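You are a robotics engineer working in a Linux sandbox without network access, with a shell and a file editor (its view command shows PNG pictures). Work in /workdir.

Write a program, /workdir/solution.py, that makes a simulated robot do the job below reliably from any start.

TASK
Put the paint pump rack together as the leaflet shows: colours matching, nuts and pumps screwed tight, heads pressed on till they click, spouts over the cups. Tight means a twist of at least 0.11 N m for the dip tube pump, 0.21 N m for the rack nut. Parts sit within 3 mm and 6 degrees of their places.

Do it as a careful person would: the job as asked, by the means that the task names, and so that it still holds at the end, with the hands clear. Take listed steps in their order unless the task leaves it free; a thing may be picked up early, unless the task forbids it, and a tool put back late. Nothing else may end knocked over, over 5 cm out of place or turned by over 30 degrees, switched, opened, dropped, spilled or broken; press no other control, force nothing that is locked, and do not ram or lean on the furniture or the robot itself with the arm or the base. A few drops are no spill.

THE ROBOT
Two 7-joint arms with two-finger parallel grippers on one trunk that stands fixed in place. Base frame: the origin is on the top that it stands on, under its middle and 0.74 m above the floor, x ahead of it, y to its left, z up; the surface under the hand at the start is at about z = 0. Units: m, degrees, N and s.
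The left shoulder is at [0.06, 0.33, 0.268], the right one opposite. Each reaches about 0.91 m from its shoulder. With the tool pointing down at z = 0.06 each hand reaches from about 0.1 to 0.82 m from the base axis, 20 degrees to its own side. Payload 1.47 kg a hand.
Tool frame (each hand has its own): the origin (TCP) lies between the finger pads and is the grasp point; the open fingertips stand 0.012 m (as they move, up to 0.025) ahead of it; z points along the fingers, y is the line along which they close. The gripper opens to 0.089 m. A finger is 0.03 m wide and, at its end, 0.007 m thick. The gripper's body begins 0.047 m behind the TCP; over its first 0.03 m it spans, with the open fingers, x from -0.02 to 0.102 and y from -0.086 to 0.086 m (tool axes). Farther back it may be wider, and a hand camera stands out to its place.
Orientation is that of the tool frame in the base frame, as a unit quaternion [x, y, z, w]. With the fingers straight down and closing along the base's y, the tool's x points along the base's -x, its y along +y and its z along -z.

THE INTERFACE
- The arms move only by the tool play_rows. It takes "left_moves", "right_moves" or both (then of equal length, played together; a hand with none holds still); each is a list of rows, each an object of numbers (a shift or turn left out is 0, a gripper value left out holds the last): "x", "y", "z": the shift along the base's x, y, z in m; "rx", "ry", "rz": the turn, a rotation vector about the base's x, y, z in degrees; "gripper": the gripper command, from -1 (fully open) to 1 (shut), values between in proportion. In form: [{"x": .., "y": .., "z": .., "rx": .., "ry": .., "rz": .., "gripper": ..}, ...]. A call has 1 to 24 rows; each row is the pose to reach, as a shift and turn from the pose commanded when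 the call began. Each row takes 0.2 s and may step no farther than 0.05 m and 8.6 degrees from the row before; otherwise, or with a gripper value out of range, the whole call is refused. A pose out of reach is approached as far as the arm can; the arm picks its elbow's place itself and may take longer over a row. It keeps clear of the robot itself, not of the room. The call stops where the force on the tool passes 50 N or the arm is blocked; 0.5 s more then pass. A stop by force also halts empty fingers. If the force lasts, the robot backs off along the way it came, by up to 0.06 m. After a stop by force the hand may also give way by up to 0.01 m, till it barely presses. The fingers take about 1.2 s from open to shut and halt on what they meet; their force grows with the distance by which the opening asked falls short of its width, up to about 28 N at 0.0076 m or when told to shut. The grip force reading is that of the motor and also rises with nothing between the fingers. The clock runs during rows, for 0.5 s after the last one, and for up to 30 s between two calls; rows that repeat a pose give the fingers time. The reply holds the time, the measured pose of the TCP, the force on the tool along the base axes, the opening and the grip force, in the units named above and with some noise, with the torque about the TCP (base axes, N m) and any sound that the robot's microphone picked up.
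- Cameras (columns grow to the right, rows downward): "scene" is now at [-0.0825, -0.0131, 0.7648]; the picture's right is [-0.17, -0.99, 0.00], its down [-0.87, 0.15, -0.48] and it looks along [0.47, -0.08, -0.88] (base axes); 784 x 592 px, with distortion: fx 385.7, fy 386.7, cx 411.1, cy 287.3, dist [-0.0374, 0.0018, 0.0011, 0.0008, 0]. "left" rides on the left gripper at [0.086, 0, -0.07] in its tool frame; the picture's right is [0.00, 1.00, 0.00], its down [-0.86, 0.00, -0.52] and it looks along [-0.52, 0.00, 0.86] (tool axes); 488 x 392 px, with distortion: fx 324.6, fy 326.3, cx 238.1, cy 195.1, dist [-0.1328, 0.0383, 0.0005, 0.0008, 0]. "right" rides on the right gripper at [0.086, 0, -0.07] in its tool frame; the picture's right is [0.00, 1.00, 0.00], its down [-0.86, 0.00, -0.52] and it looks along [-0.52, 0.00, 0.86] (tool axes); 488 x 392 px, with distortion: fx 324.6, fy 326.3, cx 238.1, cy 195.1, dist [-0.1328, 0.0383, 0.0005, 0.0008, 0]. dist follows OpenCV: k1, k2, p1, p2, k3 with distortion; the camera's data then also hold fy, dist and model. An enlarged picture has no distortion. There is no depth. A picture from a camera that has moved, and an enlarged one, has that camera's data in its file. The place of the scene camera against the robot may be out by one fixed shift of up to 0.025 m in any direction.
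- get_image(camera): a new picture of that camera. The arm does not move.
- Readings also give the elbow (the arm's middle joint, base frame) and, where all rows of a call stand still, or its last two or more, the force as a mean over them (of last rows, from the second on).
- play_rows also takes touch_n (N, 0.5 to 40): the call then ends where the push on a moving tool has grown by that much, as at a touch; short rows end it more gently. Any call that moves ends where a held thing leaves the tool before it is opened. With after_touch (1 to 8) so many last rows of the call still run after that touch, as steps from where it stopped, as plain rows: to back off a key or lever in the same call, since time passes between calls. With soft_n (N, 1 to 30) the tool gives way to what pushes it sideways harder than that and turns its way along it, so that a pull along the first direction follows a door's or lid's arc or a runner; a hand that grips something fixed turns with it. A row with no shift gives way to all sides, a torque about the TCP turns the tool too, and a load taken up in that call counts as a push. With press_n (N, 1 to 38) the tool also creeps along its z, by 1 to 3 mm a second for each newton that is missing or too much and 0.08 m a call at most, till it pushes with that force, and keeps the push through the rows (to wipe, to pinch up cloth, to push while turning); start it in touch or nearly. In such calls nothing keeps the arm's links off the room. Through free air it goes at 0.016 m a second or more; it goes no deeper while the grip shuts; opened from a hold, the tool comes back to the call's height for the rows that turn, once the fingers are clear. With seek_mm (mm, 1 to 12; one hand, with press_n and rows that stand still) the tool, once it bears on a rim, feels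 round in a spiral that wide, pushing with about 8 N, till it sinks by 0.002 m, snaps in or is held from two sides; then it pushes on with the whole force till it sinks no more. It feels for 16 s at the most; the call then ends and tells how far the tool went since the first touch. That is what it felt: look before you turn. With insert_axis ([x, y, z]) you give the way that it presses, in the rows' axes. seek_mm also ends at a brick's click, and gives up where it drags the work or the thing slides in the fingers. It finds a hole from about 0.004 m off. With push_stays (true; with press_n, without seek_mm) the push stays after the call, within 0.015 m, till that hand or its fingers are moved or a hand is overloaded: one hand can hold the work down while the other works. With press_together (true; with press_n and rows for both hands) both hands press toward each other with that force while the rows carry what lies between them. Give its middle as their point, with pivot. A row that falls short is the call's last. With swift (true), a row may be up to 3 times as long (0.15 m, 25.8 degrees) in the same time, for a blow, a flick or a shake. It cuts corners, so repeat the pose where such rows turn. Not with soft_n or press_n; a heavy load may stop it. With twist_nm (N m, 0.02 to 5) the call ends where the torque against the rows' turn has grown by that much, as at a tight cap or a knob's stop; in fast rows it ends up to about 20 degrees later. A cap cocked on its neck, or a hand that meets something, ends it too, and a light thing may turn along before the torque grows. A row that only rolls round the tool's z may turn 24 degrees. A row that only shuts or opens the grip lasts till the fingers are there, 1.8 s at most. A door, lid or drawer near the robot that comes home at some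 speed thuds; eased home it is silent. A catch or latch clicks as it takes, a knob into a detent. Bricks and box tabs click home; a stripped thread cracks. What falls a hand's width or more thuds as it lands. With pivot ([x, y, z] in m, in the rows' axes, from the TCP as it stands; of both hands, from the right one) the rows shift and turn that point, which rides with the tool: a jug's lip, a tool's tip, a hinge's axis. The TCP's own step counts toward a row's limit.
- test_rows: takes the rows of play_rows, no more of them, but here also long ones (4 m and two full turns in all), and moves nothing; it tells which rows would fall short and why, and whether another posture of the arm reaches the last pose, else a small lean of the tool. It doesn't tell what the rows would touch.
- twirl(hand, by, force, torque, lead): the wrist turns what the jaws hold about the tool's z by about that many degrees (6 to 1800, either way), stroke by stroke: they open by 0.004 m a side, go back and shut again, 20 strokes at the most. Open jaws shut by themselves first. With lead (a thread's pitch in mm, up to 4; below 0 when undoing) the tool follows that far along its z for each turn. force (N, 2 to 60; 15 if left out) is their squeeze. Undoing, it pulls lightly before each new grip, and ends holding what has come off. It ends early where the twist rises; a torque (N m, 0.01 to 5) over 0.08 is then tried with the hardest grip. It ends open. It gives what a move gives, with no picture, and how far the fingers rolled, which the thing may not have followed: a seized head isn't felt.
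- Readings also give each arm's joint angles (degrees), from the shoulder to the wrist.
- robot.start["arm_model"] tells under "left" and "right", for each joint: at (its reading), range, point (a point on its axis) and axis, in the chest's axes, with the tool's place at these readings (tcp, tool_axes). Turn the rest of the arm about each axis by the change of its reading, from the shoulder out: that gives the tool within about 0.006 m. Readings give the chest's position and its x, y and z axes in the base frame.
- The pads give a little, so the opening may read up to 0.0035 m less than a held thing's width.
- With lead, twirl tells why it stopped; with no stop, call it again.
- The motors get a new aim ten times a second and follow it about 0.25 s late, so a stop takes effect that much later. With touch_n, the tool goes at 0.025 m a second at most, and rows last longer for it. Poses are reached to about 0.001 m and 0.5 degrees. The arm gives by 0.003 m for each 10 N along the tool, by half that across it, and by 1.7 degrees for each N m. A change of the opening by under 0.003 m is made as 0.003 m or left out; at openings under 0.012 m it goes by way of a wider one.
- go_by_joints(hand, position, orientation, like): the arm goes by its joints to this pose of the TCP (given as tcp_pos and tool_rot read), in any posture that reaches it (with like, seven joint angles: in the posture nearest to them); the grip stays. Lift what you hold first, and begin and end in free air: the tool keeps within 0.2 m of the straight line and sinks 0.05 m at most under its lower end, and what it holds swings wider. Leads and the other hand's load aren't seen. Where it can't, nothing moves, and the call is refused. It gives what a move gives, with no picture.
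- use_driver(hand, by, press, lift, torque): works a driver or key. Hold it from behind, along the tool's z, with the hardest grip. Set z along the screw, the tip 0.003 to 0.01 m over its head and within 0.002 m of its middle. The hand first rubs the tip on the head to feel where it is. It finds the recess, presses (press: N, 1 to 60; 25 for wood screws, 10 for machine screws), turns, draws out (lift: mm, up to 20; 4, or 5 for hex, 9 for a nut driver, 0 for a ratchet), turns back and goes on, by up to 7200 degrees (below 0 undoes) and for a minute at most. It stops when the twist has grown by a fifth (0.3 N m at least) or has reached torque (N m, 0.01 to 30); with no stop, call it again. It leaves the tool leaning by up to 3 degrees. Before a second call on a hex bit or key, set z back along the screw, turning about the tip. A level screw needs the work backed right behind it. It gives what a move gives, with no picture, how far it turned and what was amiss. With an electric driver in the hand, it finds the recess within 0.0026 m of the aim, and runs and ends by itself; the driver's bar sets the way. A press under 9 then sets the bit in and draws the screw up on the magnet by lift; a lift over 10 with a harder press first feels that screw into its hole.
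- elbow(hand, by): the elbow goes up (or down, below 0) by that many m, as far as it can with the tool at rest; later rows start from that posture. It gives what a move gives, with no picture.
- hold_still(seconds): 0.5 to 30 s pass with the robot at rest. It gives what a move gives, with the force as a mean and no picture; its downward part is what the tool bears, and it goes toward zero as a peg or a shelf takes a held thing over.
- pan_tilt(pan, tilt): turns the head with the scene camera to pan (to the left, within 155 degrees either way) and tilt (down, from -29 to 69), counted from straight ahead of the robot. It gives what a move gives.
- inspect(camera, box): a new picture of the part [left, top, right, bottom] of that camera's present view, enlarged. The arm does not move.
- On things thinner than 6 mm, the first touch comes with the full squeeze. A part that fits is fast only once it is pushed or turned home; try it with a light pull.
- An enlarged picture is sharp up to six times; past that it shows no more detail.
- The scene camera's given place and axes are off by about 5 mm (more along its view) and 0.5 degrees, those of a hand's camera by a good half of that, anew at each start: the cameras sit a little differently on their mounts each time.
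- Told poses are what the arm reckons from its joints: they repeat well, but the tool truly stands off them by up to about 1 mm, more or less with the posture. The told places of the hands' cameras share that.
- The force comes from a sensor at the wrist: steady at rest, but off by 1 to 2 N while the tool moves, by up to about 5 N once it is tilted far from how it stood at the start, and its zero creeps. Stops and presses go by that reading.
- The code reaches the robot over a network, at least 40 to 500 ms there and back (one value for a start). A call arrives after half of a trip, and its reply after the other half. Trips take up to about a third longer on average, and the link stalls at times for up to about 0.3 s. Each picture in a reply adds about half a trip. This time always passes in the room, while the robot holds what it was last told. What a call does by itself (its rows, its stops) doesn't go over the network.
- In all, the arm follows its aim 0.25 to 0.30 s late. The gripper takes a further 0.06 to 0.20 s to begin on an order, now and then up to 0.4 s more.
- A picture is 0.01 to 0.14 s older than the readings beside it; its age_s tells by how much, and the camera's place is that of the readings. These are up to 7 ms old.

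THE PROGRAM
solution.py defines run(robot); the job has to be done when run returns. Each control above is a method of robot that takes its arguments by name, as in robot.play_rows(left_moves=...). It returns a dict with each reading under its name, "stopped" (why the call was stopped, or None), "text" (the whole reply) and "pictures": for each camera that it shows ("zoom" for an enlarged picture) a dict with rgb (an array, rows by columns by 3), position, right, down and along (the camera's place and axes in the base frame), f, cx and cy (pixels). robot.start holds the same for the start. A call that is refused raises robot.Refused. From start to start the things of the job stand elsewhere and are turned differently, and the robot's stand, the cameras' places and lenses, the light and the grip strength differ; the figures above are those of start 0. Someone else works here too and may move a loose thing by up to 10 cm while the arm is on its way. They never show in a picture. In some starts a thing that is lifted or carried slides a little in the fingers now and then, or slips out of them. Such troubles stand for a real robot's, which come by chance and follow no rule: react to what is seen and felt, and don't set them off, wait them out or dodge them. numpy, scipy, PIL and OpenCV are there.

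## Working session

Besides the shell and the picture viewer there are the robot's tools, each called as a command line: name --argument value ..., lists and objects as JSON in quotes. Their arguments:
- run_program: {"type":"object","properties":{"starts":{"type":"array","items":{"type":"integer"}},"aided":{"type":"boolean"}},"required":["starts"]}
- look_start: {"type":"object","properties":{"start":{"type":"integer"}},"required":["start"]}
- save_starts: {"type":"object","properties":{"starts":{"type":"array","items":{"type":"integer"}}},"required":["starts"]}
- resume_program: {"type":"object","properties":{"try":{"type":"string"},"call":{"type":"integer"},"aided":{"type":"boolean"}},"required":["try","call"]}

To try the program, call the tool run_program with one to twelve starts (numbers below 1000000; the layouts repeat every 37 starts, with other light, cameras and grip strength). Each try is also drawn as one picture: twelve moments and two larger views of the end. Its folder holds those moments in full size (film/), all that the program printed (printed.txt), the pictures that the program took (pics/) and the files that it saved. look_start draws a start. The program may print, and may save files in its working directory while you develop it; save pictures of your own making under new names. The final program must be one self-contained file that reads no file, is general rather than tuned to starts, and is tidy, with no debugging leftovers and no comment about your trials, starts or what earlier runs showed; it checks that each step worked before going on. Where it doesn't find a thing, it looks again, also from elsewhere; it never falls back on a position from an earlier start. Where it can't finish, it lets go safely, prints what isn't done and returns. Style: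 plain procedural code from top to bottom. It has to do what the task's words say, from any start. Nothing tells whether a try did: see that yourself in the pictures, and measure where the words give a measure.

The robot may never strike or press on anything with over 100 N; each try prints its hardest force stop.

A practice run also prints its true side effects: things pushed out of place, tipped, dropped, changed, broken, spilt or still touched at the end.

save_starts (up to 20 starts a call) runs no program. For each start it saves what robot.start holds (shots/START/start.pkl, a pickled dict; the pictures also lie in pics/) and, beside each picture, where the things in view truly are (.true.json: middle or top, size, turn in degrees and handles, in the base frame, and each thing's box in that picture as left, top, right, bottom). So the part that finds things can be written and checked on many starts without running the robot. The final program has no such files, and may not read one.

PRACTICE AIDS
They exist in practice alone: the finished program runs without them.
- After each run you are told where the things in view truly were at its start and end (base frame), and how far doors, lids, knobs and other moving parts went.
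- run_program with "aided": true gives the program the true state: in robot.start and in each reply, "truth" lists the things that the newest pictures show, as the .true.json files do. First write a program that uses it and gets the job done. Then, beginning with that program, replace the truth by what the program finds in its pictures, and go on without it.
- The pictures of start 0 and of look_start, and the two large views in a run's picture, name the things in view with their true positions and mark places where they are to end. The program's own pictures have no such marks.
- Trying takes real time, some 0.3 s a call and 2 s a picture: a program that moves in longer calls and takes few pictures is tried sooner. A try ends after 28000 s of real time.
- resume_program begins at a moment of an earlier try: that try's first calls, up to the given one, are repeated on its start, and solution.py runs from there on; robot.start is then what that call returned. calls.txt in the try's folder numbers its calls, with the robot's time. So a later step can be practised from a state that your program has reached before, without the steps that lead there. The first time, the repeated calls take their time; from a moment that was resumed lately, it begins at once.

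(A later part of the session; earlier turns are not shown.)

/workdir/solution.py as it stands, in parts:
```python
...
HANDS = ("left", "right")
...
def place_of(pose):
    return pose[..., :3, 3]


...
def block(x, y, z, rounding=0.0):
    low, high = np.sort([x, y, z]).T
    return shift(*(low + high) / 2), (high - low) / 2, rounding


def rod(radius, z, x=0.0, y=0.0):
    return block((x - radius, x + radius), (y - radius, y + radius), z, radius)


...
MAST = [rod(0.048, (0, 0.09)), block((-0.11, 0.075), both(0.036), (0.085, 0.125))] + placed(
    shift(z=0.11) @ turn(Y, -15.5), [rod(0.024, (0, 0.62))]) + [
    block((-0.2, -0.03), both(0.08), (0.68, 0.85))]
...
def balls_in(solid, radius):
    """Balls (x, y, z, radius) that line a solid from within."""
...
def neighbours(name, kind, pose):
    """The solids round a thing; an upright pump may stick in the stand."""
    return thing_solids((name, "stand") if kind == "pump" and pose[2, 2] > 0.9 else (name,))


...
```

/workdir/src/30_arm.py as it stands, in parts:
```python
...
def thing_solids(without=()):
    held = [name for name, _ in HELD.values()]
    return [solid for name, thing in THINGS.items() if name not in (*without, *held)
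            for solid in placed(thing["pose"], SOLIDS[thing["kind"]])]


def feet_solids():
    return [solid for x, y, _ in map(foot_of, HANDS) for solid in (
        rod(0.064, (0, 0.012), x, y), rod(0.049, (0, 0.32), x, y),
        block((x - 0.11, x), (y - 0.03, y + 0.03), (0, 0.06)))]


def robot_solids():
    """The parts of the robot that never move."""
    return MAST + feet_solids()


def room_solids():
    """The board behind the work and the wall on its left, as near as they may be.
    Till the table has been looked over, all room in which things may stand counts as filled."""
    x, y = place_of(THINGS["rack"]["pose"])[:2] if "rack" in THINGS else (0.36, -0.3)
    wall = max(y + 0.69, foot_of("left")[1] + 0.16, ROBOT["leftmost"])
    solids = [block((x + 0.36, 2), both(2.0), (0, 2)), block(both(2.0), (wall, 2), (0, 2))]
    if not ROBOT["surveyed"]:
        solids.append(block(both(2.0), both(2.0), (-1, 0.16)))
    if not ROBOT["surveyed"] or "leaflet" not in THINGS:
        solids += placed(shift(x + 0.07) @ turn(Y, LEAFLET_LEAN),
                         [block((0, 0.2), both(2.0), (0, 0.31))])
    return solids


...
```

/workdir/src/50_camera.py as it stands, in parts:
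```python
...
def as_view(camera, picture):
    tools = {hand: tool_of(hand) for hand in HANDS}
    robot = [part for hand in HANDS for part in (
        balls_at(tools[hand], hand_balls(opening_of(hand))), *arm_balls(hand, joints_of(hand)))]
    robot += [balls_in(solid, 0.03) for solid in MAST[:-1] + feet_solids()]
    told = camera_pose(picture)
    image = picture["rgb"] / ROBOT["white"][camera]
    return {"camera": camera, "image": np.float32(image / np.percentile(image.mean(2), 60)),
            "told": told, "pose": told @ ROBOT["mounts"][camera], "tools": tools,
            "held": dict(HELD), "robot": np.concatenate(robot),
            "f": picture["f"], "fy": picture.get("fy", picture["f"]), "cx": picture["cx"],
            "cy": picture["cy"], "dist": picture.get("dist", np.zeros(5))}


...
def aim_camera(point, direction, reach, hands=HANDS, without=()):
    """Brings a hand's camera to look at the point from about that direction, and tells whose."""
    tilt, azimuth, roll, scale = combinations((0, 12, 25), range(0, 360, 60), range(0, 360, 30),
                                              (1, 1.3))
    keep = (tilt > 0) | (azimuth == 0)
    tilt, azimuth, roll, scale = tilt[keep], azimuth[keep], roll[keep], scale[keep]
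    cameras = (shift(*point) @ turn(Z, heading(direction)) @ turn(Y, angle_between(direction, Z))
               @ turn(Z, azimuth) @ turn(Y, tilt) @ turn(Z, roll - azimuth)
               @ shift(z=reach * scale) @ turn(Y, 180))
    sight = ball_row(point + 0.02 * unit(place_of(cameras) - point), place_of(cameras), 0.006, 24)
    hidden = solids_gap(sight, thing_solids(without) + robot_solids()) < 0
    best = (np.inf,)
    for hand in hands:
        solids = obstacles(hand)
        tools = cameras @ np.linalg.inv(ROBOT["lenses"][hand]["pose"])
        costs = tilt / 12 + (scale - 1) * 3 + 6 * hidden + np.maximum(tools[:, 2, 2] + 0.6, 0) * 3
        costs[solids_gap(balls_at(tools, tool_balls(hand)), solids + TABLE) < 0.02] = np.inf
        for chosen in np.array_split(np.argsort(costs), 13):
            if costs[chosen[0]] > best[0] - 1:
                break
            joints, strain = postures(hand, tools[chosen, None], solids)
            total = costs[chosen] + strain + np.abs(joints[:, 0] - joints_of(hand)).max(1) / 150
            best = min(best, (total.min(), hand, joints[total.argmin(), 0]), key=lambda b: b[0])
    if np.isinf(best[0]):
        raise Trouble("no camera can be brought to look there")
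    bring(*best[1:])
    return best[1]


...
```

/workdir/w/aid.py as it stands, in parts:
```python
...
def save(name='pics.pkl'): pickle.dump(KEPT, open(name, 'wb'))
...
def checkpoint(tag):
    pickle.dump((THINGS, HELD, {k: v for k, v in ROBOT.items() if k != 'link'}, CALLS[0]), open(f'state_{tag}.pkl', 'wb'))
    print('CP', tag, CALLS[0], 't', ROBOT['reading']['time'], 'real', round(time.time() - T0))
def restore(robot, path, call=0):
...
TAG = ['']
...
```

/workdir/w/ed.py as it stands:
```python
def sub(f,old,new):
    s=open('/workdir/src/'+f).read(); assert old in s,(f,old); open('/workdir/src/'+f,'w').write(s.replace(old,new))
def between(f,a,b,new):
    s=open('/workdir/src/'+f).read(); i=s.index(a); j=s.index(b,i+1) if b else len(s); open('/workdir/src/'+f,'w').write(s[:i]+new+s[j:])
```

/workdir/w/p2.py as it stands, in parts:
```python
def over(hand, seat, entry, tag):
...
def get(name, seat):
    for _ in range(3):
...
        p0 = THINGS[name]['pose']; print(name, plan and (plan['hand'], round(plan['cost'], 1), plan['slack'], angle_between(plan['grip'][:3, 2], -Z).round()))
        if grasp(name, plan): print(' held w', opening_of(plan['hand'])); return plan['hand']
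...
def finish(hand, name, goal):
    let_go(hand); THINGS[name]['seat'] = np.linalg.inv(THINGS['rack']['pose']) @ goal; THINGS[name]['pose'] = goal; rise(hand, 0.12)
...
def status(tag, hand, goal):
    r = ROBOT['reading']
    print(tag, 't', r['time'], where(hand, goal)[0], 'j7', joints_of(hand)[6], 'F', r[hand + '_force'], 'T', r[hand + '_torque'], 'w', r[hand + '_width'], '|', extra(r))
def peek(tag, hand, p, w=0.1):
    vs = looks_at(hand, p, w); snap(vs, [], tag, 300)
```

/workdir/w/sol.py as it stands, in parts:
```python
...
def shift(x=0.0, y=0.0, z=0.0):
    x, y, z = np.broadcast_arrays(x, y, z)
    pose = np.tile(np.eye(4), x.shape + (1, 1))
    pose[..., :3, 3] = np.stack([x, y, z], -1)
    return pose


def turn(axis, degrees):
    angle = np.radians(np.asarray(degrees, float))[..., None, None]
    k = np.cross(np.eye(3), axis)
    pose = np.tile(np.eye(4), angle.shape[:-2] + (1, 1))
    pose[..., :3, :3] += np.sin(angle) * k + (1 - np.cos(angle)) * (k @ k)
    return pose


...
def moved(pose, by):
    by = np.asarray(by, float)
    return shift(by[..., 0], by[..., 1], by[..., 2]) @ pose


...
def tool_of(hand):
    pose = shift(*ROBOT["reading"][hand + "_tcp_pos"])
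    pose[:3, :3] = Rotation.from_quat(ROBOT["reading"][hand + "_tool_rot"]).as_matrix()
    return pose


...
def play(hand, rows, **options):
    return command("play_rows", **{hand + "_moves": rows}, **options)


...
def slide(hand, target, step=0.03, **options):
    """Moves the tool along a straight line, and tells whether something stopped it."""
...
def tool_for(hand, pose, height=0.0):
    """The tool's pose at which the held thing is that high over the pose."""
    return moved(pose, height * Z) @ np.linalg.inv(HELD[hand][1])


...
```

```bash
cd /workdir && cat src/75_watch* src/80_plan* src/85_handle*
```

```text
# ---------------------------------------------------------------- keeping track

def bearing(azimuth, tilt):
    return (turn(Z, azimuth) @ turn(Y, tilt))[:3, 2]


def view_of(point, direction, reach, hands=HANDS):
    """A list with a hand's picture of the point, or an empty one if no camera gets there."""
    try:
        return [picture(aim_camera(np.array(point), direction, reach, hands))]
    except Trouble:
        return []


def find_rack():
    pan, tilt = ROBOT["reading"]["head pan, tilt"]
    for left, down in ((0, 0), (20, 0), (-20, 0), (0, -15)):
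        if left or down:
            command("pan_tilt", pan=pan + left, tilt=tilt + down)
        view = ROBOT["lenses"]["scene"] = picture("scene")
        if search("rack", {"kind": "rack", "colour": None}, [view], ((0.1, 0.7), both(0.55))):
            return place_of(THINGS["rack"]["pose"])
    raise Trouble("the rack is nowhere to be seen")


def survey():
    """Looks over the whole table, a second time from other places if something is missing."""
    for hand in HANDS:
        park(hand)
    rack = find_rack()
    views = [close_up("scene", rack + 0.04 * Z, 0.45)]
    views += [close_up("scene", np.array([0.33, rack[1] + y, 0.03]), 0.65) for y in both(0.38)]
    for hand in HANDS:
        side = -MIRROR[hand]
        for azimuth, tilt in ((180, 40), (90 * side, 35), (30 * side, 10)):
            views += view_of(rack + 0.03 * Z, bearing(azimuth, tilt), 0.33, [hand])
        for x, y in ((0.52, 0.14), (0.32, 0.14), (0.12, 0.14), (0.15, 0.45), (0.35, 0.45),
                     (0.55, 0.45)):
            views += view_of((x, rack[1] + side * y, 0), Z, 0.43, [hand])
    calibrate(views)
    if search_table(views):
        search_table(views + second_views(0.4))
    ROBOT["surveyed"] = True
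    align_cameras(views + [view for hand in HANDS for view in rolled_views(hand)])


def rolled_views(hand):
    """Close pictures of the rack, taken from one place with the wrist rolled all round."""
    rolls = np.array([-135, -45, 45, 135]) * np.sign(joints_of(hand)[6] or 1) * -1
    for height in (0.09, 0.13, 0.17, 0.21):
        tool = THINGS["rack"]["pose"] @ shift(-0.02, 0, height) @ turn(Y, 180)
        tools, solids = tool @ turn(Z, np.arange(0, 360, 20)), obstacles(hand)
        joints, costs = postures(hand, tools[:, None], solids)
        if costs.min() < np.inf and solids_gap(balls_at(tools, tool_balls(hand)), solids).min() > 0.01:
            views = []
            for roll in rolls:
                bring(hand, np.r_[joints[costs.argmin(), 0, :6], roll])
                views.append(picture(hand))
            return views
    return []


def second_views(reach):
    middle = place_of(THINGS["rack"]["pose"])[1]
    return [view for y in (0.55, 0.3, 0.02, -0.3, -0.55) for x in (0.15, 0.35, 0.55)
            for view in view_of((x, middle + y, 0), bearing(60 * np.sign(-y), 15), reach)]


def note(name, pose):
    """Notes a thing's pose; what has been put on the rack goes along with it."""
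    THINGS[name]["pose"] = pose
    if name == "rack":
        for thing in THINGS.values():
            if "seat" in thing:
                thing["pose"] = pose @ thing["seat"]


def recheck(name, views):
    """Fits a resting thing anew, or seeks it close by. Tells whether the pictures show it;
    the answer is None where too little of its place is in sight."""
    thing = THINGS[name]
    for view in views:
        cover(view, (name,))
    pose = fit_resting(thing, thing["pose"], views, 0.003)
    (score,), (seen,) = agreement(thing, pose[None], views, 0.0006)
    if seen < 0.35:
        return None
    if score > SURE:
        note(name, pose)
        return True
    return search(name, thing, views, around(place_of(pose), 0.12))


def find(name):
    """Looks for a thing round the place where it last was, and then all over the table."""
    kind, colour = WANTED.get(name, ("rack", None))
    thing, views = {"kind": kind, "colour": colour}, []
    if name in THINGS:
        place = place_of(THINGS[name]["pose"]) * (1, 1, 0)
        for azimuth, tilt in ((0, 0), (120, 30), (240, 30)):
            views += view_of(place, bearing(azimuth, tilt), 0.35)
            if search(name, thing, views, around(place, 0.17)):
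                return
    if not search(name, thing, views + second_views(0.35), table_area()):
        raise Trouble(f"the {name} is nowhere to be seen")


def looks_at(hand, point, width):
    return [close_up(hand, point, width), close_up("scene", point, width)]


def measure_hold(hand, views):
    """Finds how the thing lies in the fingers, where it may have slid or swung."""
    name, hold = HELD[hand]
    thing, tool = THINGS[name], tool_of(hand)
    for view in views:
        cover(view, (name,))
    pads = tool @ shift(z=0.012)
    swivel = 4 if thing["kind"] == "head" else 0.5
    kept, _ = fit(thing, tool @ hold, views, (0.001, 0.0005, 0.001, 0.4, 0.6, swivel), 0.002, pads)
    x, z, pitch = combinations(*[np.linspace(-0.015, 0.015, 11)] * 2, range(-30, 31, 5))
    poses = pads @ shift(x, 0, z) @ turn(Y, pitch) @ np.linalg.inv(pads) @ tool @ hold
    scores = agreement(thing, poses, views, 0.002)[0] - 5 * np.hypot(x, z) - np.abs(pitch) / 600
    slid, _ = fit(thing, poses[scores.argmax()], views, (0.002, 0.0007, 0.002, 0.7, 6, swivel),
                  0.003, pads)
    scores, _ = agreement(thing, np.array([kept, slid]), views, 0.0006)
    print("  hold", scores.round(2), rel(kept, tool @ hold), rel(slid, tool @ hold))
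    HELD[hand] = name, np.linalg.inv(tool) @ (slid if scores[1] > scores[0] + 0.07 else kept)
    return scores.max()
# ---------------------------------------------------------------- planning grips

# Where a thing can be held: the width there, the height, and how far the fingertips go beyond.
# Only the first grip will do for fitting the thing; the others get it out of a tight spot.
GRIPS = {"bottle": [(0.052, 0.082, (0.014, 0.008)), (0.026, 0.112, (0.008,))],
         "plate": [(0.047, 0.004, (0.0025,))],
         "nut": [(0.030, 0.013, (0.009, 0.004, 0.0))],
         "pump": [(0.038, 0.011, (0.008, 0.004)), (0.016, -0.012, (0.008, 0.004)),
                  (0.009, 0.04, (0.006,)), (0.0054, -0.045, (0.005,)), (0.0054, -0.07, (0.003,))],
         "cup": [(0.038, 0.034, (0.011, 0.005))],
         "head": [(0.029, 0.018, (0.012, 0.006, 0.001))]}
# The tool's lean at which a part can be fitted; below 0 the hand's camera hangs lower.
LEANS = {"bottle": range(-24, 25, 12), "plate": range(-24, 25, 12), "nut": [0],
         "pump": range(-75, 1, 15), "cup": range(-36, 37, 12), "head": [0]}
ANY_LEAN = range(-120, 121, 15)
SLACKS = (0.014, 0.007)  # how much wider than a thing the fingers open
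LIFTS = np.outer([0.14, 0.09, 0.055, 0.03, 0], Z)


def grips_of(kind, grip, leans):
    """Poses of the tool in the thing's frame, and what they cost."""
    width, height, reaches = grip
    lean, reach, roll, y = combinations(
        leans, reaches, {"head": (0, 180, 35, -35, 145, -145), "plate": 90}.get(kind, 0),
        np.linspace(-0.06, 0.06, 7) if kind == "plate" else 0)
    poses = (shift(y=y, z=height) @ turn(Z, roll) @ turn(Y, 180 + lean)
             @ shift(z=reach - fingertip(width)))
    return poses, (np.abs(lean) / 30 + (reaches[0] - reach) * 150 + np.abs(y) * 30
                   + 0.6 * (roll % 90 != 0))


def likenesses(kind):
    """The turns that leave a thing as it is."""
    return turn(Z, np.arange(0, 360, {"bottle": 90, "plate": 180, "head": 360}.get(kind, 15)))


def ways_out(name):
    """Steps in which the thing can be lifted without touching others, the plainest first."""
    kind, pose = THINGS[name]["kind"], THINGS[name]["pose"]
    ways = [LIFTS]
    if kind == "pump":
        ways += [np.outer([1, 1, 1, 0.03 / draw, 0], draw * pose[:3, 2])
                 + np.outer([0.14, 0.06, 0.006, 0.004, 0], Z) for draw in (0.04, 0.08)]
    ways += [LIFTS + np.outer([0.06, 0.06, 0.055, 0.03, 0], bearing(azimuth, 90))
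             for azimuth in range(0, 360, 45)]
    balls, solids = thing_balls(kind), neighbours(name, kind, pose) + robot_solids()
    steps = np.array([np.linspace(way[:-1], way[1:], 7).reshape(-1, 3) for way in ways])
    gaps = solids_gap(balls_at(moved(pose, steps), balls), solids)
    wanted = np.minimum(gaps[0, -1] + 0.15 * length(steps) - 0.001, 0.008)
    lack = np.maximum(wanted - gaps, 0).max(1)
    return [ways[i] for i in np.argsort(lack, kind="stable")
            if gaps[i].min() > min(0.001, gaps[0, -1]) - 0.002]


def finger_costs(name, pose, tools, width, slack=SLACKS[-1], lifts=LIFTS):
    """How tight it is for the open gripper on its way to each tool pose, given the thing's pose."""
    balls = hand_balls(width + slack)
    solids = thing_solids((name,)) + robot_solids() + room_solids()
    costs = np.full(tools.shape[:-2], np.inf)
    free = tools[..., 2, 2] < 0.1
    for opening in (width, width + slack):
        low = balls_at(tools[free], hand_balls(opening))
        free[free] = (low[..., 2] - low[..., 3]).min(-1) > 0.001
    gaps = np.full(free.shape, 0.02)
    for i, lift in enumerate([*np.linspace(lifts[4], lifts[3], 3), *lifts[2::-1]]):
        if not free.any():
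            return costs
        swept = balls_at(moved(tools[free], lift), balls)
        gaps[free] = np.minimum(gaps[free], solids_gap(swept, solids, 0.02))
        if i < 4:
            free[free] = solids_gap(swept, placed(pose, SOLIDS[THINGS[name]["kind"]]), 0.002) > 0
        free &= gaps > 0.002
    return np.where(free, 4 * (1 - gaps / 0.02) ** 2 + 6 * np.abs(tools[..., 2, 1]), np.inf)


def best_reach(hand, tools, costs, lifts=LIFTS):
    """The cheapest of these tool poses for the arm: its cost, its number and the posture above."""
    order = np.argsort(costs)[:24]
    order = order[np.isfinite(costs[order])]
    if not len(order):
        return np.inf, None, None
    joints, strain = postures(hand, moved(tools[order, None], lifts), obstacles(hand))
    total = costs[order] + strain + np.abs(joints[:, 0, 6] - joints_of(hand)[6]) / 600
    return total.min(), order[total.argmin()], joints[total.argmin(), 0]


def plan_pick(name, goals, grips, leans):
    """How to pick the thing up so that the same hand can put it at one of the goals."""
    kind, pose = THINGS[name]["kind"], THINGS[name]["pose"]
    ways = ways_out(name)
    for grip, lifts, slack in itertools.product(grips, ways, SLACKS):
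        holds, likings = grips_of(kind, grip, leans)
        holds = likenesses(kind) @ holds[:, None]
        costs = finger_costs(name, pose, pose @ holds, grip[0], slack, lifts)
        least, best = likings + costs.min(1), {"cost": np.inf}
        for i in np.argsort(least):
            if least[i] >= best["cost"] - 1:
                break
            puts = goals[:, None] @ holds[i]
            put_costs = None
            for hand in HANDS:
                cost, j, joints = best_reach(hand, pose @ holds[i], costs[i], lifts)
                if cost + likings[i] >= best["cost"]:
                    continue
                if put_costs is None:
                    put_costs = np.ravel([finger_costs(name, goal, tools, grip[0])
                                          for goal, tools in zip(goals, puts)])
                cost += likings[i] + best_reach(hand, puts.reshape(-1, 4, 4), put_costs)[0]
                if cost < best["cost"]:
                    best = {"cost": cost, "hand": hand, "joints": joints, "lifts": lifts,
                            "grip": holds[i, j], "width": grip[0], "slack": slack}
        if np.isfinite(best["cost"]):
            return best
    return None


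def plan_put(hand, goals):
    """Where the held thing is to go, of the goals and their likenesses, and the posture above."""
    name, hold = HELD[hand]
    poses = goals[:, None] @ likenesses(THINGS[name]["kind"])
    tools = poses @ np.linalg.inv(hold)
    costs = [finger_costs(name, goal, own, THINGS[name]["width"]) for goal, own in zip(goals, tools)]
    cost, best, joints = best_reach(hand, tools.reshape(-1, 4, 4), np.ravel(costs))
    if np.isinf(cost):
        raise Trouble(f"the {name} cannot be put there as it is held")
    return poses.reshape(-1, 4, 4)[best], joints


def free_places(name):
    """Poses on the bare table near the rack at which the thing would lie clear of all else."""
    kind, middle = THINGS[name]["kind"], place_of(THINGS["rack"]["pose"])[1]
    x, y, yaw = combinations(np.arange(0.18, 0.55, 0.025), middle + np.arange(-0.45, 0.46, 0.025),
                             range(90, 271, 45) if kind in ("pump", "head", "plate") else 0)
    poses = shift(x, y) @ turn(Z, yaw)
    if kind == "pump":
        poses = poses @ shift(z=0.019) @ turn(Y, 90)
    gaps = solids_gap(balls_at(poses, thing_balls(kind)), thing_solids() + robot_solids(), 0.07)
    costs = np.hypot(x - 0.35, y - 0.7 * middle) * 4 - gaps * 60
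    order = np.argsort(costs)[:12]
    return poses[order[gaps[order] > 0.015]]
# ---------------------------------------------------------------- picking and putting

def holds(hand, width):
    return abs(opening_of(hand) - width) < min(0.007, 0.7 * width)


def look_round(hand, name):
    """Checks a thing and its neighbours from above; tells whether all is as it was noted."""
    place = place_of(THINGS[name]["pose"])
    views = [picture(hand), close_up("scene", place, 0.35)]
    near = {other: thing["pose"] for other, thing in THINGS.items()
            if "seat" not in thing and thing["kind"] != "leaflet" and solids_gap(
                np.r_[place, 0][None], placed(thing["pose"], SOLIDS[thing["kind"]]), 0.2) < 0.11}
    if not recheck(name, views):
        find(name)
        return False
    for other in near:
        if other != name:
            recheck(other, views)
    return all(distance(THINGS[other]["pose"], pose) < 0.006 for other, pose in near.items())


def grasp(name, plan):
    """Tries to pick the thing up as planned, and tells whether it is in the hand."""
    hand, lifts, width = plan["hand"], plan["lifts"], plan["width"]
    bring(hand, plan["joints"])
    set_opening(hand, width + plan["slack"])
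    if not look_round(hand, name):
        return False
    before = THINGS[name]["pose"]
    tool = before @ plan["grip"]
    fine = not any(slide(hand, moved(tool, lift), touch_n=6) for lift in lifts[2:4])
    fine = fine and recheck(name, looks_at(hand, place_of(before), 0.16))
    if fine and distance(THINGS[name]["pose"], before) < 0.005:
        tool = THINGS[name]["pose"] @ plan["grip"]
        settle(hand, moved(tool, lifts[3]))
        if not slide(hand, tool, touch_n=5):
            set_opening(hand, width - 0.012)
            if holds(hand, width):
                THINGS[name]["width"] = width
                HELD[hand] = name, np.linalg.inv(plan["grip"])
            else:
                set_opening(hand, width + plan["slack"])
    for lift in lifts[3::-1]:
        if place_of(tool)[2] + lift[2] > place_of(tool_of(hand))[2]:
            slide(hand, moved(tool, lift), 0.015)
    return hand in HELD and still_held(hand)


def still_held(hand):
    name, hold = HELD[hand]
    THINGS[name]["pose"] = tool_of(hand) @ hold
    if not holds(hand, THINGS[name]["width"]):
        del HELD[hand]
    return hand in HELD


def tool_for(hand, pose, height=0.0):
    """The tool's pose at which the held thing is that high over the pose."""
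    return moved(pose, height * Z) @ np.linalg.inv(HELD[hand][1])


def let_go(hand):
    name, hold = HELD.pop(hand)
    THINGS[name]["pose"] = tool_of(hand) @ hold
    set_opening(hand, THINGS[name]["width"] + SLACKS[-1])
```

```bash
cd /workdir && cat w/build.py w/ed.py w/aid.py w/p2.py w/p3.py w/off.py w/stack.py; head -c 3500 runs/025_start0/printed.txt
```

```text
import glob,sys
parts=[open(f).read().strip('\n') for f in sorted(glob.glob('/workdir/src/*.py'))]
text='\n\n\n'.join(parts)+'\n'
open('/workdir/w/sol.py','w').write(text)
for f in sys.argv[1:]: text+='\n\n'+open(f).read()
open('/workdir/solution.py','w').write(text)
print(len(text.split('\n')),'lines')
def sub(f,old,new):
    s=open('/workdir/src/'+f).read(); assert old in s,(f,old); open('/workdir/src/'+f,'w').write(s.replace(old,new))
def between(f,a,b,new):
    s=open('/workdir/src/'+f).read(); i=s.index(a); j=s.index(b,i+1) if b else len(s); open('/workdir/src/'+f,'w').write(s[:i]+new+s[j:])
# ---- development overlay
import pickle, time, sys, json
np.set_printoptions(precision=4, suppress=True, linewidth=160)
KINDS = {"pump rack base": "rack", "square bottle": "bottle", "drip cup": "cup", "neck plate": "plate", "dip tube pump": "pump",
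         "pump head": "head", "rack nut": "nut", "drying stand": "stand", "leaflet": "leaflet"}
KEPT = []
T0 = time.time()
def keep(view, tag=''):
    v = {k: x for k, x in view.items() if not k.startswith('_')}; v['tag'] = tag; KEPT.append(v); return view
def save(name='pics.pkl'): pickle.dump(KEPT, open(name, 'wb'))
def extra(r):
    skip=('time','left_tcp','left_tool','left_force','left_torque','left_width','left_gripper','left_joint','left_elbow','left_mean','chest','head pan','left joints allow','truth')
    skip=skip+tuple(s.replace('left','right') for s in skip)
    return ' | '.join(l for l in r['text'].split('\n') if not l.startswith(skip)).replace('; the commanded pose now lies on the row\'s line, as far along as the tool got','')
def show(tag, h):
    r = ROBOT['reading']
    print(tag,'t',r['time'],'p',r[h+'_tcp_pos'],'F',r[h+'_force'],'T',r[h+'_torque'],'w',r[h+'_width'],'g',r[h+'_gripper_force'],'|',extra(r))
def truth_pose(t):
    k = KINDS[t['name']]; c = np.array(t['centre'])
    return k, c, t['yaw'], t['tilt']
def known_things(s):
    out = []
    for c in ('scene', 'left', 'right'):
        for t in json.load(open(f'/workdir/shots/{s}/pics/000_{c}.true.json'))['things']:
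            if not any(o['name'] == t['name'] and o['centre'] == t['centre'] for o in out): out.append(t)
    return out
def pose_from_truth(t):
    k = KINDS[t['name']]; c = np.array(t['centre']); yaw = t['yaw']; foot = t['foot_top_z'][0]
    if k == 'rack': return k, shift(c[0], c[1], 0) @ turn(Z, yaw + 90) @ shift(0.024)
    if k in ('plate', 'stand'): return k, shift(c[0], c[1], foot) @ turn(Z, yaw + 90)
    if k == 'head': return k, shift(c[0], c[1], foot) @ turn(Z, yaw - 90) @ shift(-0.023)
    if k == 'leaflet': return k, shift(c[0], c[1], 0) @ turn(Z, yaw + 90) @ shift(-0.0965)
    if k == 'pump': return k, shift(*c) @ turn(Z, yaw) @ turn(Y, -t['tilt']) @ shift(z=0.07 - 0.048)
    return k, shift(c[0], c[1], foot) @ turn(Z, yaw)
def fill_things(ts):
    for i, t in enumerate(ts):
        k, p = pose_from_truth(t); THINGS[k if k in ('rack', 'plate', 'stand', 'leaflet') else f'{k}{i}'] = dict(kind=k, pose=p, colour=None)
_as_view = as_view
def as_view(camera, picture):
    v = _as_view(camera, picture); v['rgb'] = picture['rgb']; return v
def keep(view, tag=''):
    v = {k: x for k, x in view.items() if k not in ('image', 'hides')}; v['tag'] = tag; KEPT.append(v); return view
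def revive(v):
    v = dict(v); image = v['rgb'] / ROBOT['white'][v['camera']]
    v['image'] = np.float32(image / np.percentile(image.mean(2), 60))
    if 'held' not in v:
        v['held'] = {}; v['robot'] = np.concatenate([v['robot']] + [balls_in(solid, 0.03) for solid in MAST[:-1] + feet_solids()])
    return v
def overlay(view, items, scale=1.0, gamma=1.0):
    I = cv2.resize(view['rgb'], None, fx=scale, fy=scale, interpolation=cv2.INTER_CUBIC)
    for thing, pose in items:
        rows, _ = looks(thing)
        p, n, sh = outline(rows, (place_of(view['pose']) - place_of(pose)) @ pose[:3, :3]); p = carried(pose, p); uv = project(view, p)
        vis = in_sight(view, p, uv) if 'hides' in view else sh
        for u, ok in zip((uv[sh] + .5) * scale - .5, vis[sh]):
            if np.abs(u).max() < 5000: cv2.circle(I, (int(u[0] * 8), int(u[1] * 8)), 6, (0, 255, 0) if ok else (255, 0, 255), -1, cv2.LINE_AA, 3)
    return I
CALLS = [0]
_command = command
TRUTH = []
def command(name, **kw):
    try: r = _command(name, **kw)
    except ROBOT['link'].Refused as e: print('REFUSED', name, str(e)[:150]); raise
    CALLS[0] += 1
    if 'truth' in r: TRUTH[:] = r['truth']
    return r
def checkpoint(tag):
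    pickle.dump((THINGS, HELD, {k: v for k, v in ROBOT.items() if k != 'link'}, CALLS[0]), open(f'state_{tag}.pkl', 'wb'))
    print('CP', tag, CALLS[0], 't', ROBOT['reading']['time'], 'real', round(time.time() - T0))
def restore(robot, path, call=0):
    t, h, r, c = pickle.load(open('/workdir/runs/' + path, 'rb')); THINGS.update(t); HELD.update(h); ROBOT.update(r); ROBOT['link'] = robot; CALLS[0] = call or c
def rel(a, b):
    d = np.linalg.inv(b) @ a
    return (place_of(d) * 1e3).round(1).tolist(), Rotation.from_matrix(d[:3, :3]).as_rotvec(degrees=True).round(1).tolist()
def snap(views, items, name, px=440):
    ims = [overlay(v, items, px / v['rgb'].shape[1] * 1.5) for v in views]
    h = max(i.shape[0] for i in ims)
    cv2.imwrite(name + '.jpg', np.hstack([np.pad(i, ((0, h - i.shape[0]), (0, 0), (0, 0))) for i in ims])[..., ::-1])
TAG = ['']
def as_view(camera, picture):
    v = _as_view(camera, picture); v['rgb'] = picture['rgb']; v['n'] = CALLS[0]
    if CALLS[0]: keep(v, TAG[0])
    return v
def mounts(): return {c: rel(m, np.eye(4)) for c, m in ROBOT['mounts'].items()}
def over(hand, seat, entry, tag):
    name = HELD[hand][0]; thing = THINGS[name]
    goal, joints = plan_put(hand, (THINGS['rack']['pose'] @ seat)[None])
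    seat = np.linalg.inv(THINGS['rack']['pose']) @ goal
    travel(hand, joints); h0 = HELD[hand][1]; r0 = THINGS['rack']['pose']
    for i, (height, width) in enumerate(((0.14, 0.4), (entry + 0.006, 0.3 if thing['kind'] == 'plate' else 0.17))):
        if i: slide(hand, tool_for(hand, THINGS['rack']['pose'] @ seat, height), touch_n=6)
        views = looks_at(hand, place_of(THINGS['rack']['pose'] @ seat) + (entry+0.01) * Z, width)
        ok = recheck('rack', views); sc = measure_hold(hand, views)
        print(tag, i, 'rack', ok, rel(THINGS['rack']['pose'], r0))
        snap(views, [(thing, tool_of(hand) @ HELD[hand][1]), (THINGS['rack'], THINGS['rack']['pose'])], f'{tag}{i}')
    goal = THINGS['rack']['pose'] @ seat
    settle(hand, tool_for(hand, goal, entry + 0.006))
    return goal
def get(name, seat):
    for _ in range(3):
        plan = plan_pick(name, (THINGS['rack']['pose'] @ seat)[None], GRIPS[THINGS[name]['kind']][:1], LEANS[THINGS[name]['kind']])
        p0 = THINGS[name]['pose']; print(name, plan and (plan['hand'], round(plan['cost'], 1), plan['slack'], angle_between(plan['grip'][:3, 2], -Z).round()))
        if grasp(name, plan): print(' held w', opening_of(plan['hand'])); return plan['hand']
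def where(hand, goal): return rel(tool_of(hand) @ HELD[hand][1], goal)
def finish(hand, name, goal):
    let_go(hand); THINGS[name]['seat'] = np.linalg.inv(THINGS['rack']['pose']) @ goal; THINGS[name]['pose'] = goal; rise(hand, 0.12)
def roll(hand, by, **kw):
    n = int(np.ceil(abs(by) / 15)); return play(hand, [{'rz': -by * (i + 1) / n} for i in range(n)], **kw)
def status(tag, hand, goal):
    r = ROBOT['reading']
    print(tag, 't', r['time'], where(hand, goal)[0], 'j7', joints_of(hand)[6], 'F', r[hand + '_force'], 'T', r[hand + '_torque'], 'w', r[hand + '_width'], '|', extra(r))
def peek(tag, hand, p, w=0.1):
    vs = looks_at(hand, p, w); snap(vs, [], tag, 300)
def run(robot):
    restore(robot, '019_start0/state_survey.pkl')
    for n in list(THINGS):
        if n not in ('rack', 'leaflet'): del THINGS[n]
    first = True
    for hand, target, z, roll in (('left', foot_of('right'), 0.18, 0), ('left', foot_of('right'), 0.18, 90), ('left', foot_of('right'), 0.18, 180), ('left', np.zeros(3), 0.17, 180), ('left', np.zeros(3), 0.17, 90), ('right', foot_of('right'), 0.18, 180), ('right', foot_of('right'), 0.18, 90)):
        tool = shift(target[0] + 0.24, target[1], z) @ turn(Z, roll) @ turn(Y, 180)
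        j, c = postures(hand, tool[None, None], obstacles(hand))
        if np.isinf(c[0]): print('no posture'); continue
        bring(hand, j[0, 0])
        for dz in (0, -0.15):
            rows = [{'z': dz}] + [{'x': -0.04 - 0.007 * i, 'z': dz} for i in range(23)]
            r = command('test_rows', **{hand + '_moves': rows})
            print(hand, target[:2], z + dz, roll, extra(r)[:330])
            jj = joints_of(hand)[None]; out = []
            for row in rows:
                t = moved(tool, (row.get('x', 0), 0, row['z'])); jj, ok = inverse(hand, t[None], jj, 12)
                b = balls_at(t, tool_balls(hand)); o = robot_solids() + arm_solids(OTHER[hand], joints_of(OTHER[hand]))
                out.append('%d/%d' % (1e3 * solids_gap(b, o, 0.1), 1e3 * arm_gap(hand, jj, o)[0]) if ok[0] else 'x')
            print('   ', ' '.join(out))
import sys,pickle,os; sys.path.insert(0,'/workdir/w')
exec(open('/workdir/w/sol.py').read()); exec(open('/workdir/w/aid.py').read())
from PIL import Image
from montage import montage
def offline(s=0):
    class R: start=pickle.load(open(f'/workdir/shots/{s}/start.pkl','rb'))
    THINGS.clear();HELD.clear();wake(R)
import glob
def survey_data(d):
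    TR,start=pickle.load(open(d+'/truth.pkl','rb'))
    class R: pass
    R.start=start;THINGS.clear();HELD.clear();wake(R)
    return TR,[revive(v) for v in pickle.load(open(d+'/pics.pkl','rb'))]
def sheet(ims,cols,scale=1,labels=None): montage([Image.fromarray(i) for i in ims],'/workdir/w/m.png',cols,scale,labels=labels)
def found(d):
    TR,_=survey_data(d);V,T,M=pickle.load(open(d+'/found.pkl','rb'));THINGS.update(T);ROBOT['mounts'].update(M)
    return TR,[revive(v) for v in V]
def crops(V,P,items,size=.09,px=150,limit=8):
    out=[]
    for v in V:
        uv=project(v,np.array([P]))[0];H,W=v['rgb'].shape[:2]
        if not(0<uv[0]<W and 0<uv[1]<H) or (P-place_of(v['pose']))@v['pose'][:3,2]<0: continue
        s=px/(size*v['f']/np.linalg.norm(P-place_of(v['pose'])));I=overlay(v,items,s)
        out.append(cv2.getRectSubPix(I,(px,px),tuple(map(float,(uv+.5)*s-.5))))
    return (out+[np.zeros((px,px,3),np.uint8)]*limit)[:limit]
def load(d, state='survey'):
    d = '/workdir/runs/' + d
    t, h, r, c = pickle.load(open(f'{d}/state_{state}.pkl', 'rb')); THINGS.clear(); HELD.clear(); THINGS.update(t); HELD.update(h); ROBOT.update(r)
    V = [revive(v) for v in pickle.load(open(d + '/pics.pkl', 'rb'))]
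    for v in V: v['pose'] = v['told'] @ ROBOT['mounts'][v['camera']]
    return V
def mounts(): return {c: rel(m, np.eye(4)) for c, m in ROBOT['mounts'].items()}
def residuals(thing, pose, views, reach=0.0015):
    rows, _ = looks(thing); out = []
    for k, v in enumerate(views):
        p, n, sh = outline(rows, (place_of(v['pose']) - place_of(pose)) @ pose[:3, :3]); P, N = carried(pose, p), rotated(pose, n)
        sh &= in_sight(v, P, project(v, P))
        if sh.sum() < 6: continue
        off, st, px = find_edges(v, P[sh], N[sh], rows[sh, 15:18], reach)
        out += [(k, i, o, s, *nn) for i, o, s, nn in zip(np.flatnonzero(sh), off, st, n[sh]) if s > 0.08]
    return np.array(out), rows
def state(path):
    t, h, r, c = pickle.load(open('/workdir/runs/' + path, 'rb')); THINGS.clear(); HELD.clear(); THINGS.update(t); HELD.update(h); ROBOT.update(r)
def topmap(extra=(), name='/workdir/w/m.png', s=800):
    I = np.full((int(0.9 * s), int(1.5 * s), 3), 255, np.uint8); y0 = place_of(THINGS['rack']['pose'])[1]
    def draw(b, col):
        for x, y, z, r in b[np.argsort(b[:, 2])]: cv2.circle(I, (int((0.75 + y0 - y) * s), int((0.8 - x) * s)), max(int(r * s), 1), col, -1 if col != (0, 200, 0) else 1)
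    for so in robot_solids(): draw(balls_in(so, 0.02), (200, 200, 200))
    for n, t in THINGS.items(): draw(balls_at(t['pose'], thing_balls(t['kind'])), {'red': (0, 0, 255), 'blue': (255, 0, 0), 'yellow': (0, 200, 230)}.get(t['colour'], {'stand': (100, 160, 200), 'plate': (150, 150, 150), 'leaflet': (220, 220, 180)}.get(t['kind'], (60, 60, 60))))
    for b in extra: draw(b, (0, 200, 0))
    cv2.imwrite(name, I); return I
import cv2,numpy as np,sys
ims=[cv2.imread(n+'.jpg') for n in sys.argv[1:]]
ims=[cv2.resize(t,(900,int(t.shape[0]*900/t.shape[1]))) for t in ims]
cv2.imwrite('/workdir/w/m.png',np.vstack(ims))
left [ 0.0598 -0.3302] 0.18 0 left hand would fall short: row 6, 7, 8, 9, 10, 11, 12, 13, 14, 15, 16, 17, 18, 19, 20, 21, 22, 23, 24 (row 6: the arm would meet the other arm; short by 0.01 m and 0.0 degrees; no clear posture reaches the last pose from here)
    67/50 27/50 20/50 13/50 6/50 0/50 -7/50 -14/50 -21/45 -28/38 -35/32 -42/25 -49/18 -56/11 -59/4 -59/-2 -59/-8 -59/-15 -55/-21 -54/-26 -59/-29 -59/-29 -59/-32 -59/-39
left [ 0.0598 -0.3302] 0.03 0 left hand would fall short: row 5, 6, 7, 8, 9, 10, 11, 12, 13, 14, 15, 16, 17, 18, 19, 20, 21, 22, 23, 24 (row 5: the arm would meet the robot's body; short by 0.004 m and 0.0 degrees; no clear posture reaches the last pose from here)
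    83/50 43/50 36/50 29/50 22/50 15/50 8/50 1/47 -5/40 -12/34 -19/28 -26/21 -33/15 -40/8 -47/1 -53/-5 -55/-12 -54/-19 -55/-26 -55/-33 -51/-40 -55/-47 -54/-54 -52/-61
left [ 0.0598 -0.3302] 0.18 90 left hand would fall short: row 9, 10, 11, 12, 13, 14, 15, 16, 17, 18, 19, 20, 21, 22, 23, 24 (row 9: the arm would meet the other arm; short by 0.005 m and 0.0 degrees; no clear posture reaches the last pose from here)
    78/50 38/50 31/50 24/50 17/50 10/50 3/50 -3/50 -10/45 -17/38 -24/32 -24/25 -24/18 -30/11 -36/4 -43/-2 -50/-8 -56/-15 -56/-21 -56/-26 -55/-29 -56/-29 -60/-32 -63/-39
left [ 0.0598 -0.3302] 0.03 90 left hand would fall short: row 8, 9, 10, 11, 12, 13, 14, 15, 16, 17, 18, 19, 20, 21, 22, 23, 24 (row 8: the arm would meet the robot's body; short by 0.01 m and 0.0 degrees; no clear posture reaches the last pose from here)
    94/50 54/50 47/50 40/50 33/50 26/50 19/50 12/46 5/40 -1/33 -8/27 -15/21 -22/15 -29/8 -36/1 -43/-5 -50/-12 -56/-19 -56/-26 -56/-33 -55/-40 -56/-47 -56/-54 -57/-61
left [ 0.0598 -0.3302] 0.18 180 left hand would fall short: row 13, 14, 15, 16, 17, 18, 19, 20, 21, 22, 23, 24 (row 13: the arm would meet the other arm; short by 0.005 m and 0.0 degrees; no clear posture reaches the last pose from here)
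    100/50 77/50 70/50 63/50 56/50 49/50 42/50 35/50 28/45 21/38 14/32 7/25 0/18 -6/11 -13/4 -20/-2 -27/-8 -34/-15 -41/-21 -48/-26 -54/-29 -60/-29 -59/-32 -60/-39
left [ 0.0598 -0.3302] 0.03 180 left hand would fall short: row 13, 14, 15, 16, 17, 18, 19, 20, 21, 22, 23, 24 (row 13: the arm would meet the other arm; short by 0.006 m and 0.0 degrees; no clear posture reaches the last pose from here)
    100/50 93/50 86/50 79/50 72/50 65/50 58/50 51/45 44/39 37/32 30/26 23/20 16/14 9/7 2/1 -4/-5 -11/-12 -18/-19 -25/-26 -32/-33 -39/-40 -45/-47 -51/-54 -53/-61
left [0. 0.] 0.17 180 every row is in reach
    100/50 100/50 100/50 100/50 95/50 88/50 82/50 76/50 70/50 64/50 58/50 52/50 47/50 43/50 39/50 36/50 34/50 34/50 34/50 31/50 24/50 17/48 10/42 4/35
left [0. 0.] 0.020000000000000018 180 left hand would fall short: row 20, 21, 22, 23, 24 (row 20: the arm would meet the robot's body; short by 0.004 m and 0.0 degrees; no clear posture reaches the last pose from here; it does with the tool turned by [0.0, 30.0, 0.0] degrees about the base axes)
    100/50 66/50 59/50 52/50 45/50 38/50 31/50 24/50 18/47 11/41 4/35 -3/29 -10/24 -17/19 -24/15 -26/11 -26/8 -26/5 -29/4 -29/3 -29/3 -29/3 -29/2 -29/-4
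left [0. 0.] 0.17 90 left hand would fall short: row 21, 22, 23, 24 (row 21: the arm would meet the robot's body; short by 0.004 m and 0.0 degrees; no clear posture reaches the last pose from here)
    100/50 79/50 74/50 68/50 62/50 56/50 50/50 45/50 41/50 37/50 34/50 33/50 32/50 25/50 18/50 11/50 5/50 -1/50 -8/50 -15/50 -21/50 -28/48 -29/42 -31/35
lef
```

View /workdir/start0/pics/000_scene.png

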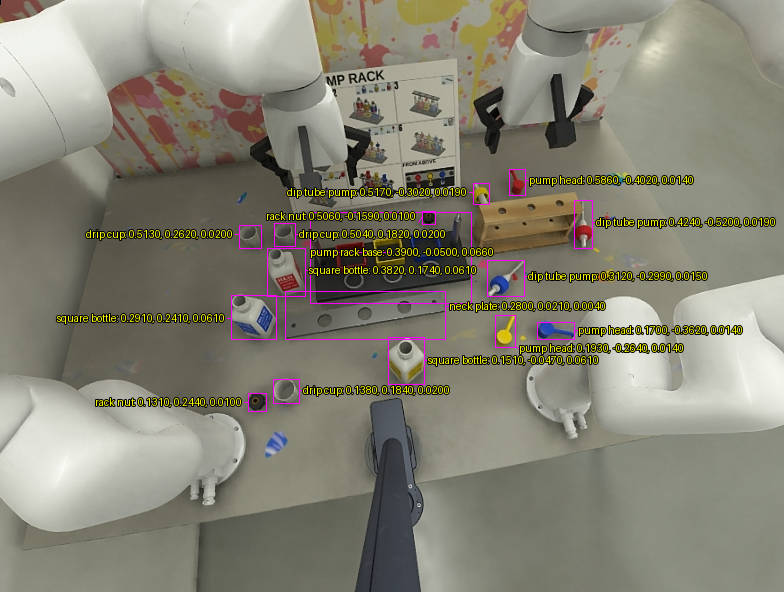

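```bash
cd /workdir && tail -c +3500 runs/025_start0/printed.txt | cut -c1-420; ls runs/023_start0 runs/024_start0; tail -5 runs/024_start0/calls.txt | cut -c1-200; cat runs/024_start0/printed.txt | tail -30 | cut -c1-260
```

```text
ft [0. 0.] 0.020000000000000018 90 left hand would fall short: row 14, 15, 16, 17, 18, 19, 20, 21, 22, 23, 24 (row 14: the arm would meet the robot's body; short by 0.004 m and 0.0 degrees; no clear posture reaches the last pose from here)
    69/50 29/50 23/50 16/50 10/50 5/50 2/50 1/50 -4/47 -5/41 -7/35 -14/29 -21/24 -23/19 -27/15 -29/11 -34/8 -35/5 -40/4 -41/3 -47/3 -48/3 -48/2 -48/-4
right [ 0.0598 -0.3302] 0.18 180 right hand would fall short: row 13, 14, 15, 16, 17, 18, 19, 20, 21, 22, 23, 24 (row 13: the arm would meet the robot's body; short by 0.004 m and 0.0 degrees; no clear posture reaches the last pose from here)
    100/50 93/50 86/50 79/50 72/50 65/50 58/50 51/50 44/45 37/38 30/31 23/25 16/18 9/11 2/5 -4/-1 -11/-7 -18/-13 -25/-19 -32/-25 -39/-30 -45/-34 x x
right [ 0.0598 -0.3302] 0.03 180 right hand would fall short: row 6, 7, 8, 9, 10, 11, 12, 13, 14, 15, 16, 17, 18, 19, 20, 21, 22, 23, 24 (row 6: the arm would meet the robot's body; short by 0.007 m and 0.0 degrees; no clear posture reaches the last pose from here)
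    100/50 x x x x x x x x x x x x x x x x x x x x x x x
right [ 0.0598 -0.3302] 0.18 90 right hand would fall short: row 10, 11, 12, 13, 14, 15, 16, 17, 18, 19, 20, 21, 22, 23, 24 (row 10: the arm would meet the robot's body; short by 0.01 m and 0.0 degrees; no clear posture reaches the last pose from here)
    94/50 54/50 47/50 40/50 33/50 26/50 19/50 12/44 5/38 -1/31 -8/25 -15/19 -22/12 -29/6 -36/0 -43/-4 -50/-9 -56/-14 -56/-18 -56/-21 -55/-23 -56/-26 x x
right [ 0.0598 -0.3302] 0.03 90 right hand would fall short: row 6, 7, 8, 9, 10, 11, 12, 13, 14, 15, 16, 17, 18, 19, 20, 21, 22, 23, 24 (row 6: the arm would meet the robot's body; short by 0.007 m and 0.0 degrees; no clear posture reaches the last pose from here)
    94/50 x x x x x x x x x x x x x x x x x x x x x x x
runs/023_start0:
a.jpg
b.jpg
c.jpg
calls.txt
d.jpg
e.jpg
film
film.png
pics
pics.pkl
printed.txt
pump0.jpg
pump1.jpg
solution.py
state_pump1.pkl
state_pump_on.pkl
state_pump_over.pkl
state_pump_top.pkl

runs/024_start0:
a.jpg
calls.txt
cup0.jpg
cup1.jpg
film
film.png
pics
pics.pkl
printed.txt
solution.py
state_cup.pkl
368 808.6 s go_by_joints
369 811.1 s go_by_joints
370 813.2 s go_by_joints
371 815.0 s go_by_joints
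372 816.6 s go_by_joints
  File "<frozen runpy>", line 88, in _run_code
  File "solution.py", line 1628, in run
    seat = shift(0, -0.085, 0.160) @ turn(Z, 180); hand = get(name, seat); goal = over(hand, seat, 0.0125, 'head'); checkpoint('head_over')
                                                          ~~~^^^^^^^^^^^^
  File "solution.py", line 1606, in get
    if grasp(name, plan): print(' held w', opening_of(plan['hand'])); return plan['hand']
       ~~~~~^^^^^^^^^^^^
  File "solution.py", line 1459, in grasp
    bring(hand, plan["joints"])
    ~~~~~^^^^^^^^^^^^^^^^^^^^^^
  File "solution.py", line 691, in bring
    travel(hand, joints)
    ~~~~~~^^^^^^^^^^^^^^
  File "solution.py", line 680, in travel
    hop(hand, joints)
    ~~~^^^^^^^^^^^^^^
  File "solution.py", line 675, in hop
    hop(hand, goal, splits - 1)
    ~~~^^^^^^^^^^^^^^^^^^^^^^^^
  File "solution.py", line 675, in hop
    hop(hand, goal, splits - 1)
    ~~~^^^^^^^^^^^^^^^^^^^^^^^^
  File "solution.py", line 675, in hop
    hop(hand, goal, splits - 1)
    ~~~^^^^^^^^^^^^^^^^^^^^^^^^
  File "solution.py", line 669, in hop
    raise Trouble(f"the {hand} arm cannot go there: {refusal}") from None
<run_path>.Trouble: the left arm cannot go there: it found no way there; nothing moved
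```

```bash
cd /workdir && cat > /tmp/e.py <<'EOF'
import sys; sys.path.insert(0,'/workdir/w')
from ed import *
between('30_arm.py','def feet_solids','def room_solids','''def robot_solids(margin=0.024):
    """The parts of the robot that never move; it keeps its hands that far from the arms' feet."""
    return MAST + [solid for x, y, _ in map(foot_of, HANDS) for solid in (
        rod(0.064, (0, 0.012), x, y), rod(0.049 + margin, (0, 0.32), x, y),
        block((x - 0.11, x), (y - 0.03, y + 0.03), (0, 0.06)))]


''')
sub('50_camera.py','''    robot += [balls_in(solid, 0.03) for solid in MAST[:-1] + feet_solids()]
''','''    robot += [balls_in(solid, 0.03) for solid in robot_solids(0) if place_of(solid[0])[2] < 0.6]
''')
sub('50_camera.py','thing_solids(without) + robot_solids()) < 0','thing_solids(without) + robot_solids(0)) < 0')
sub('80_plan.py','neighbours(name, kind, pose) + robot_solids()','neighbours(name, kind, pose) + robot_solids(0)')
EOF
python3 /tmp/e.py && sed -i 's/for solid in MAST\[:-1\] + feet_solids()/for solid in robot_solids(0)/' w/aid.py && sed -n 1612,1660p runs/024_start0/solution.py
```

```text
def status(tag, hand, goal):
    r = ROBOT['reading']
    print(tag, 't', r['time'], where(hand, goal)[0], 'j7', joints_of(hand)[6], 'F', r[hand + '_force'], 'T', r[hand + '_torque'], 'w', r[hand + '_width'], '|', extra(r))
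def peek(tag, hand, p, w=0.1):
    vs = looks_at(hand, p, w); snap(vs, [], tag, 300)


def run(robot):
    restore(robot, '023_start0/state_pump1.pkl', 334)
    try:
        th = THINGS['blue pump']; th['seat'] = shift(0, -0.085, 0.124); note('rack', THINGS['rack']['pose'])
        name = 'cup 1'; TAG[0] = name
        seat = shift(RING_X, -0.085, BASE_TOP); hand = get(name, seat); goal = over(hand, seat, 0.0085, 'cup')
        slide(hand, tool_for(hand, goal, -0.004), 0.003, touch_n=4); status('touch', hand, goal); peek('a', hand, place_of(goal) + 0.02 * Z)
        finish(hand, name, goal); checkpoint('cup')
        name = 'blue head'; TAG[0] = name
        seat = shift(0, -0.085, 0.160) @ turn(Z, 180); hand = get(name, seat); goal = over(hand, seat, 0.0125, 'head'); checkpoint('head_over')
        slide(hand, tool_for(hand, goal, -0.004), 0.002, touch_n=3); status('touch', hand, goal); peek('b', hand, place_of(goal) + 0.02 * Z)
        for f in (6, 12, 18, 25, 32):
            r = play(hand, [{}] * 10, press_n=f); status(f'press {f}', hand, goal)
            if 'click' in r['text']: break
        peek('c', hand, place_of(goal) + 0.02 * Z); print(r['text'])
        slide(hand, moved(tool_of(hand), 0.008 * Z), 0.001, touch_n=3); status('pull', hand, goal)
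        finish(hand, name, goal); peek('d', hand, place_of(goal) + 0.02 * Z)
    finally: save()
```

```bash
cd /workdir && cat > w/p3.py <<'EOF'
def run(robot):
    restore(robot, '024_start0/state_cup.pkl', 365)
    try:
        name = 'blue head'; TAG[0] = name
        seat = shift(0, -0.085, 0.160) @ turn(Z, 180); hand = get(name, seat); goal = over(hand, seat, 0.0125, 'head'); checkpoint('head_over')
        slide(hand, tool_for(hand, goal, -0.004), 0.002, touch_n=3); status('touch', hand, goal); peek('b', hand, place_of(goal) + 0.02 * Z)
        checkpoint('head_touch')
        for f in (6, 12, 18, 25, 32):
            r = play(hand, [{}] * 10, press_n=f); status(f'press {f}', hand, goal)
            if 'click' in r['text']: break
        peek('c', hand, place_of(goal) + 0.02 * Z); print(r['text']); print([k for k in r])
        slide(hand, moved(tool_of(hand), 0.008 * Z), 0.001, touch_n=3); status('pull', hand, goal)
        finish(hand, name, goal); peek('d', hand, place_of(goal) + 0.02 * Z)
    finally: save()
EOF
python3 w/build.py w/aid.py w/p2.py w/p3.py
```

```text
1629 lines
```

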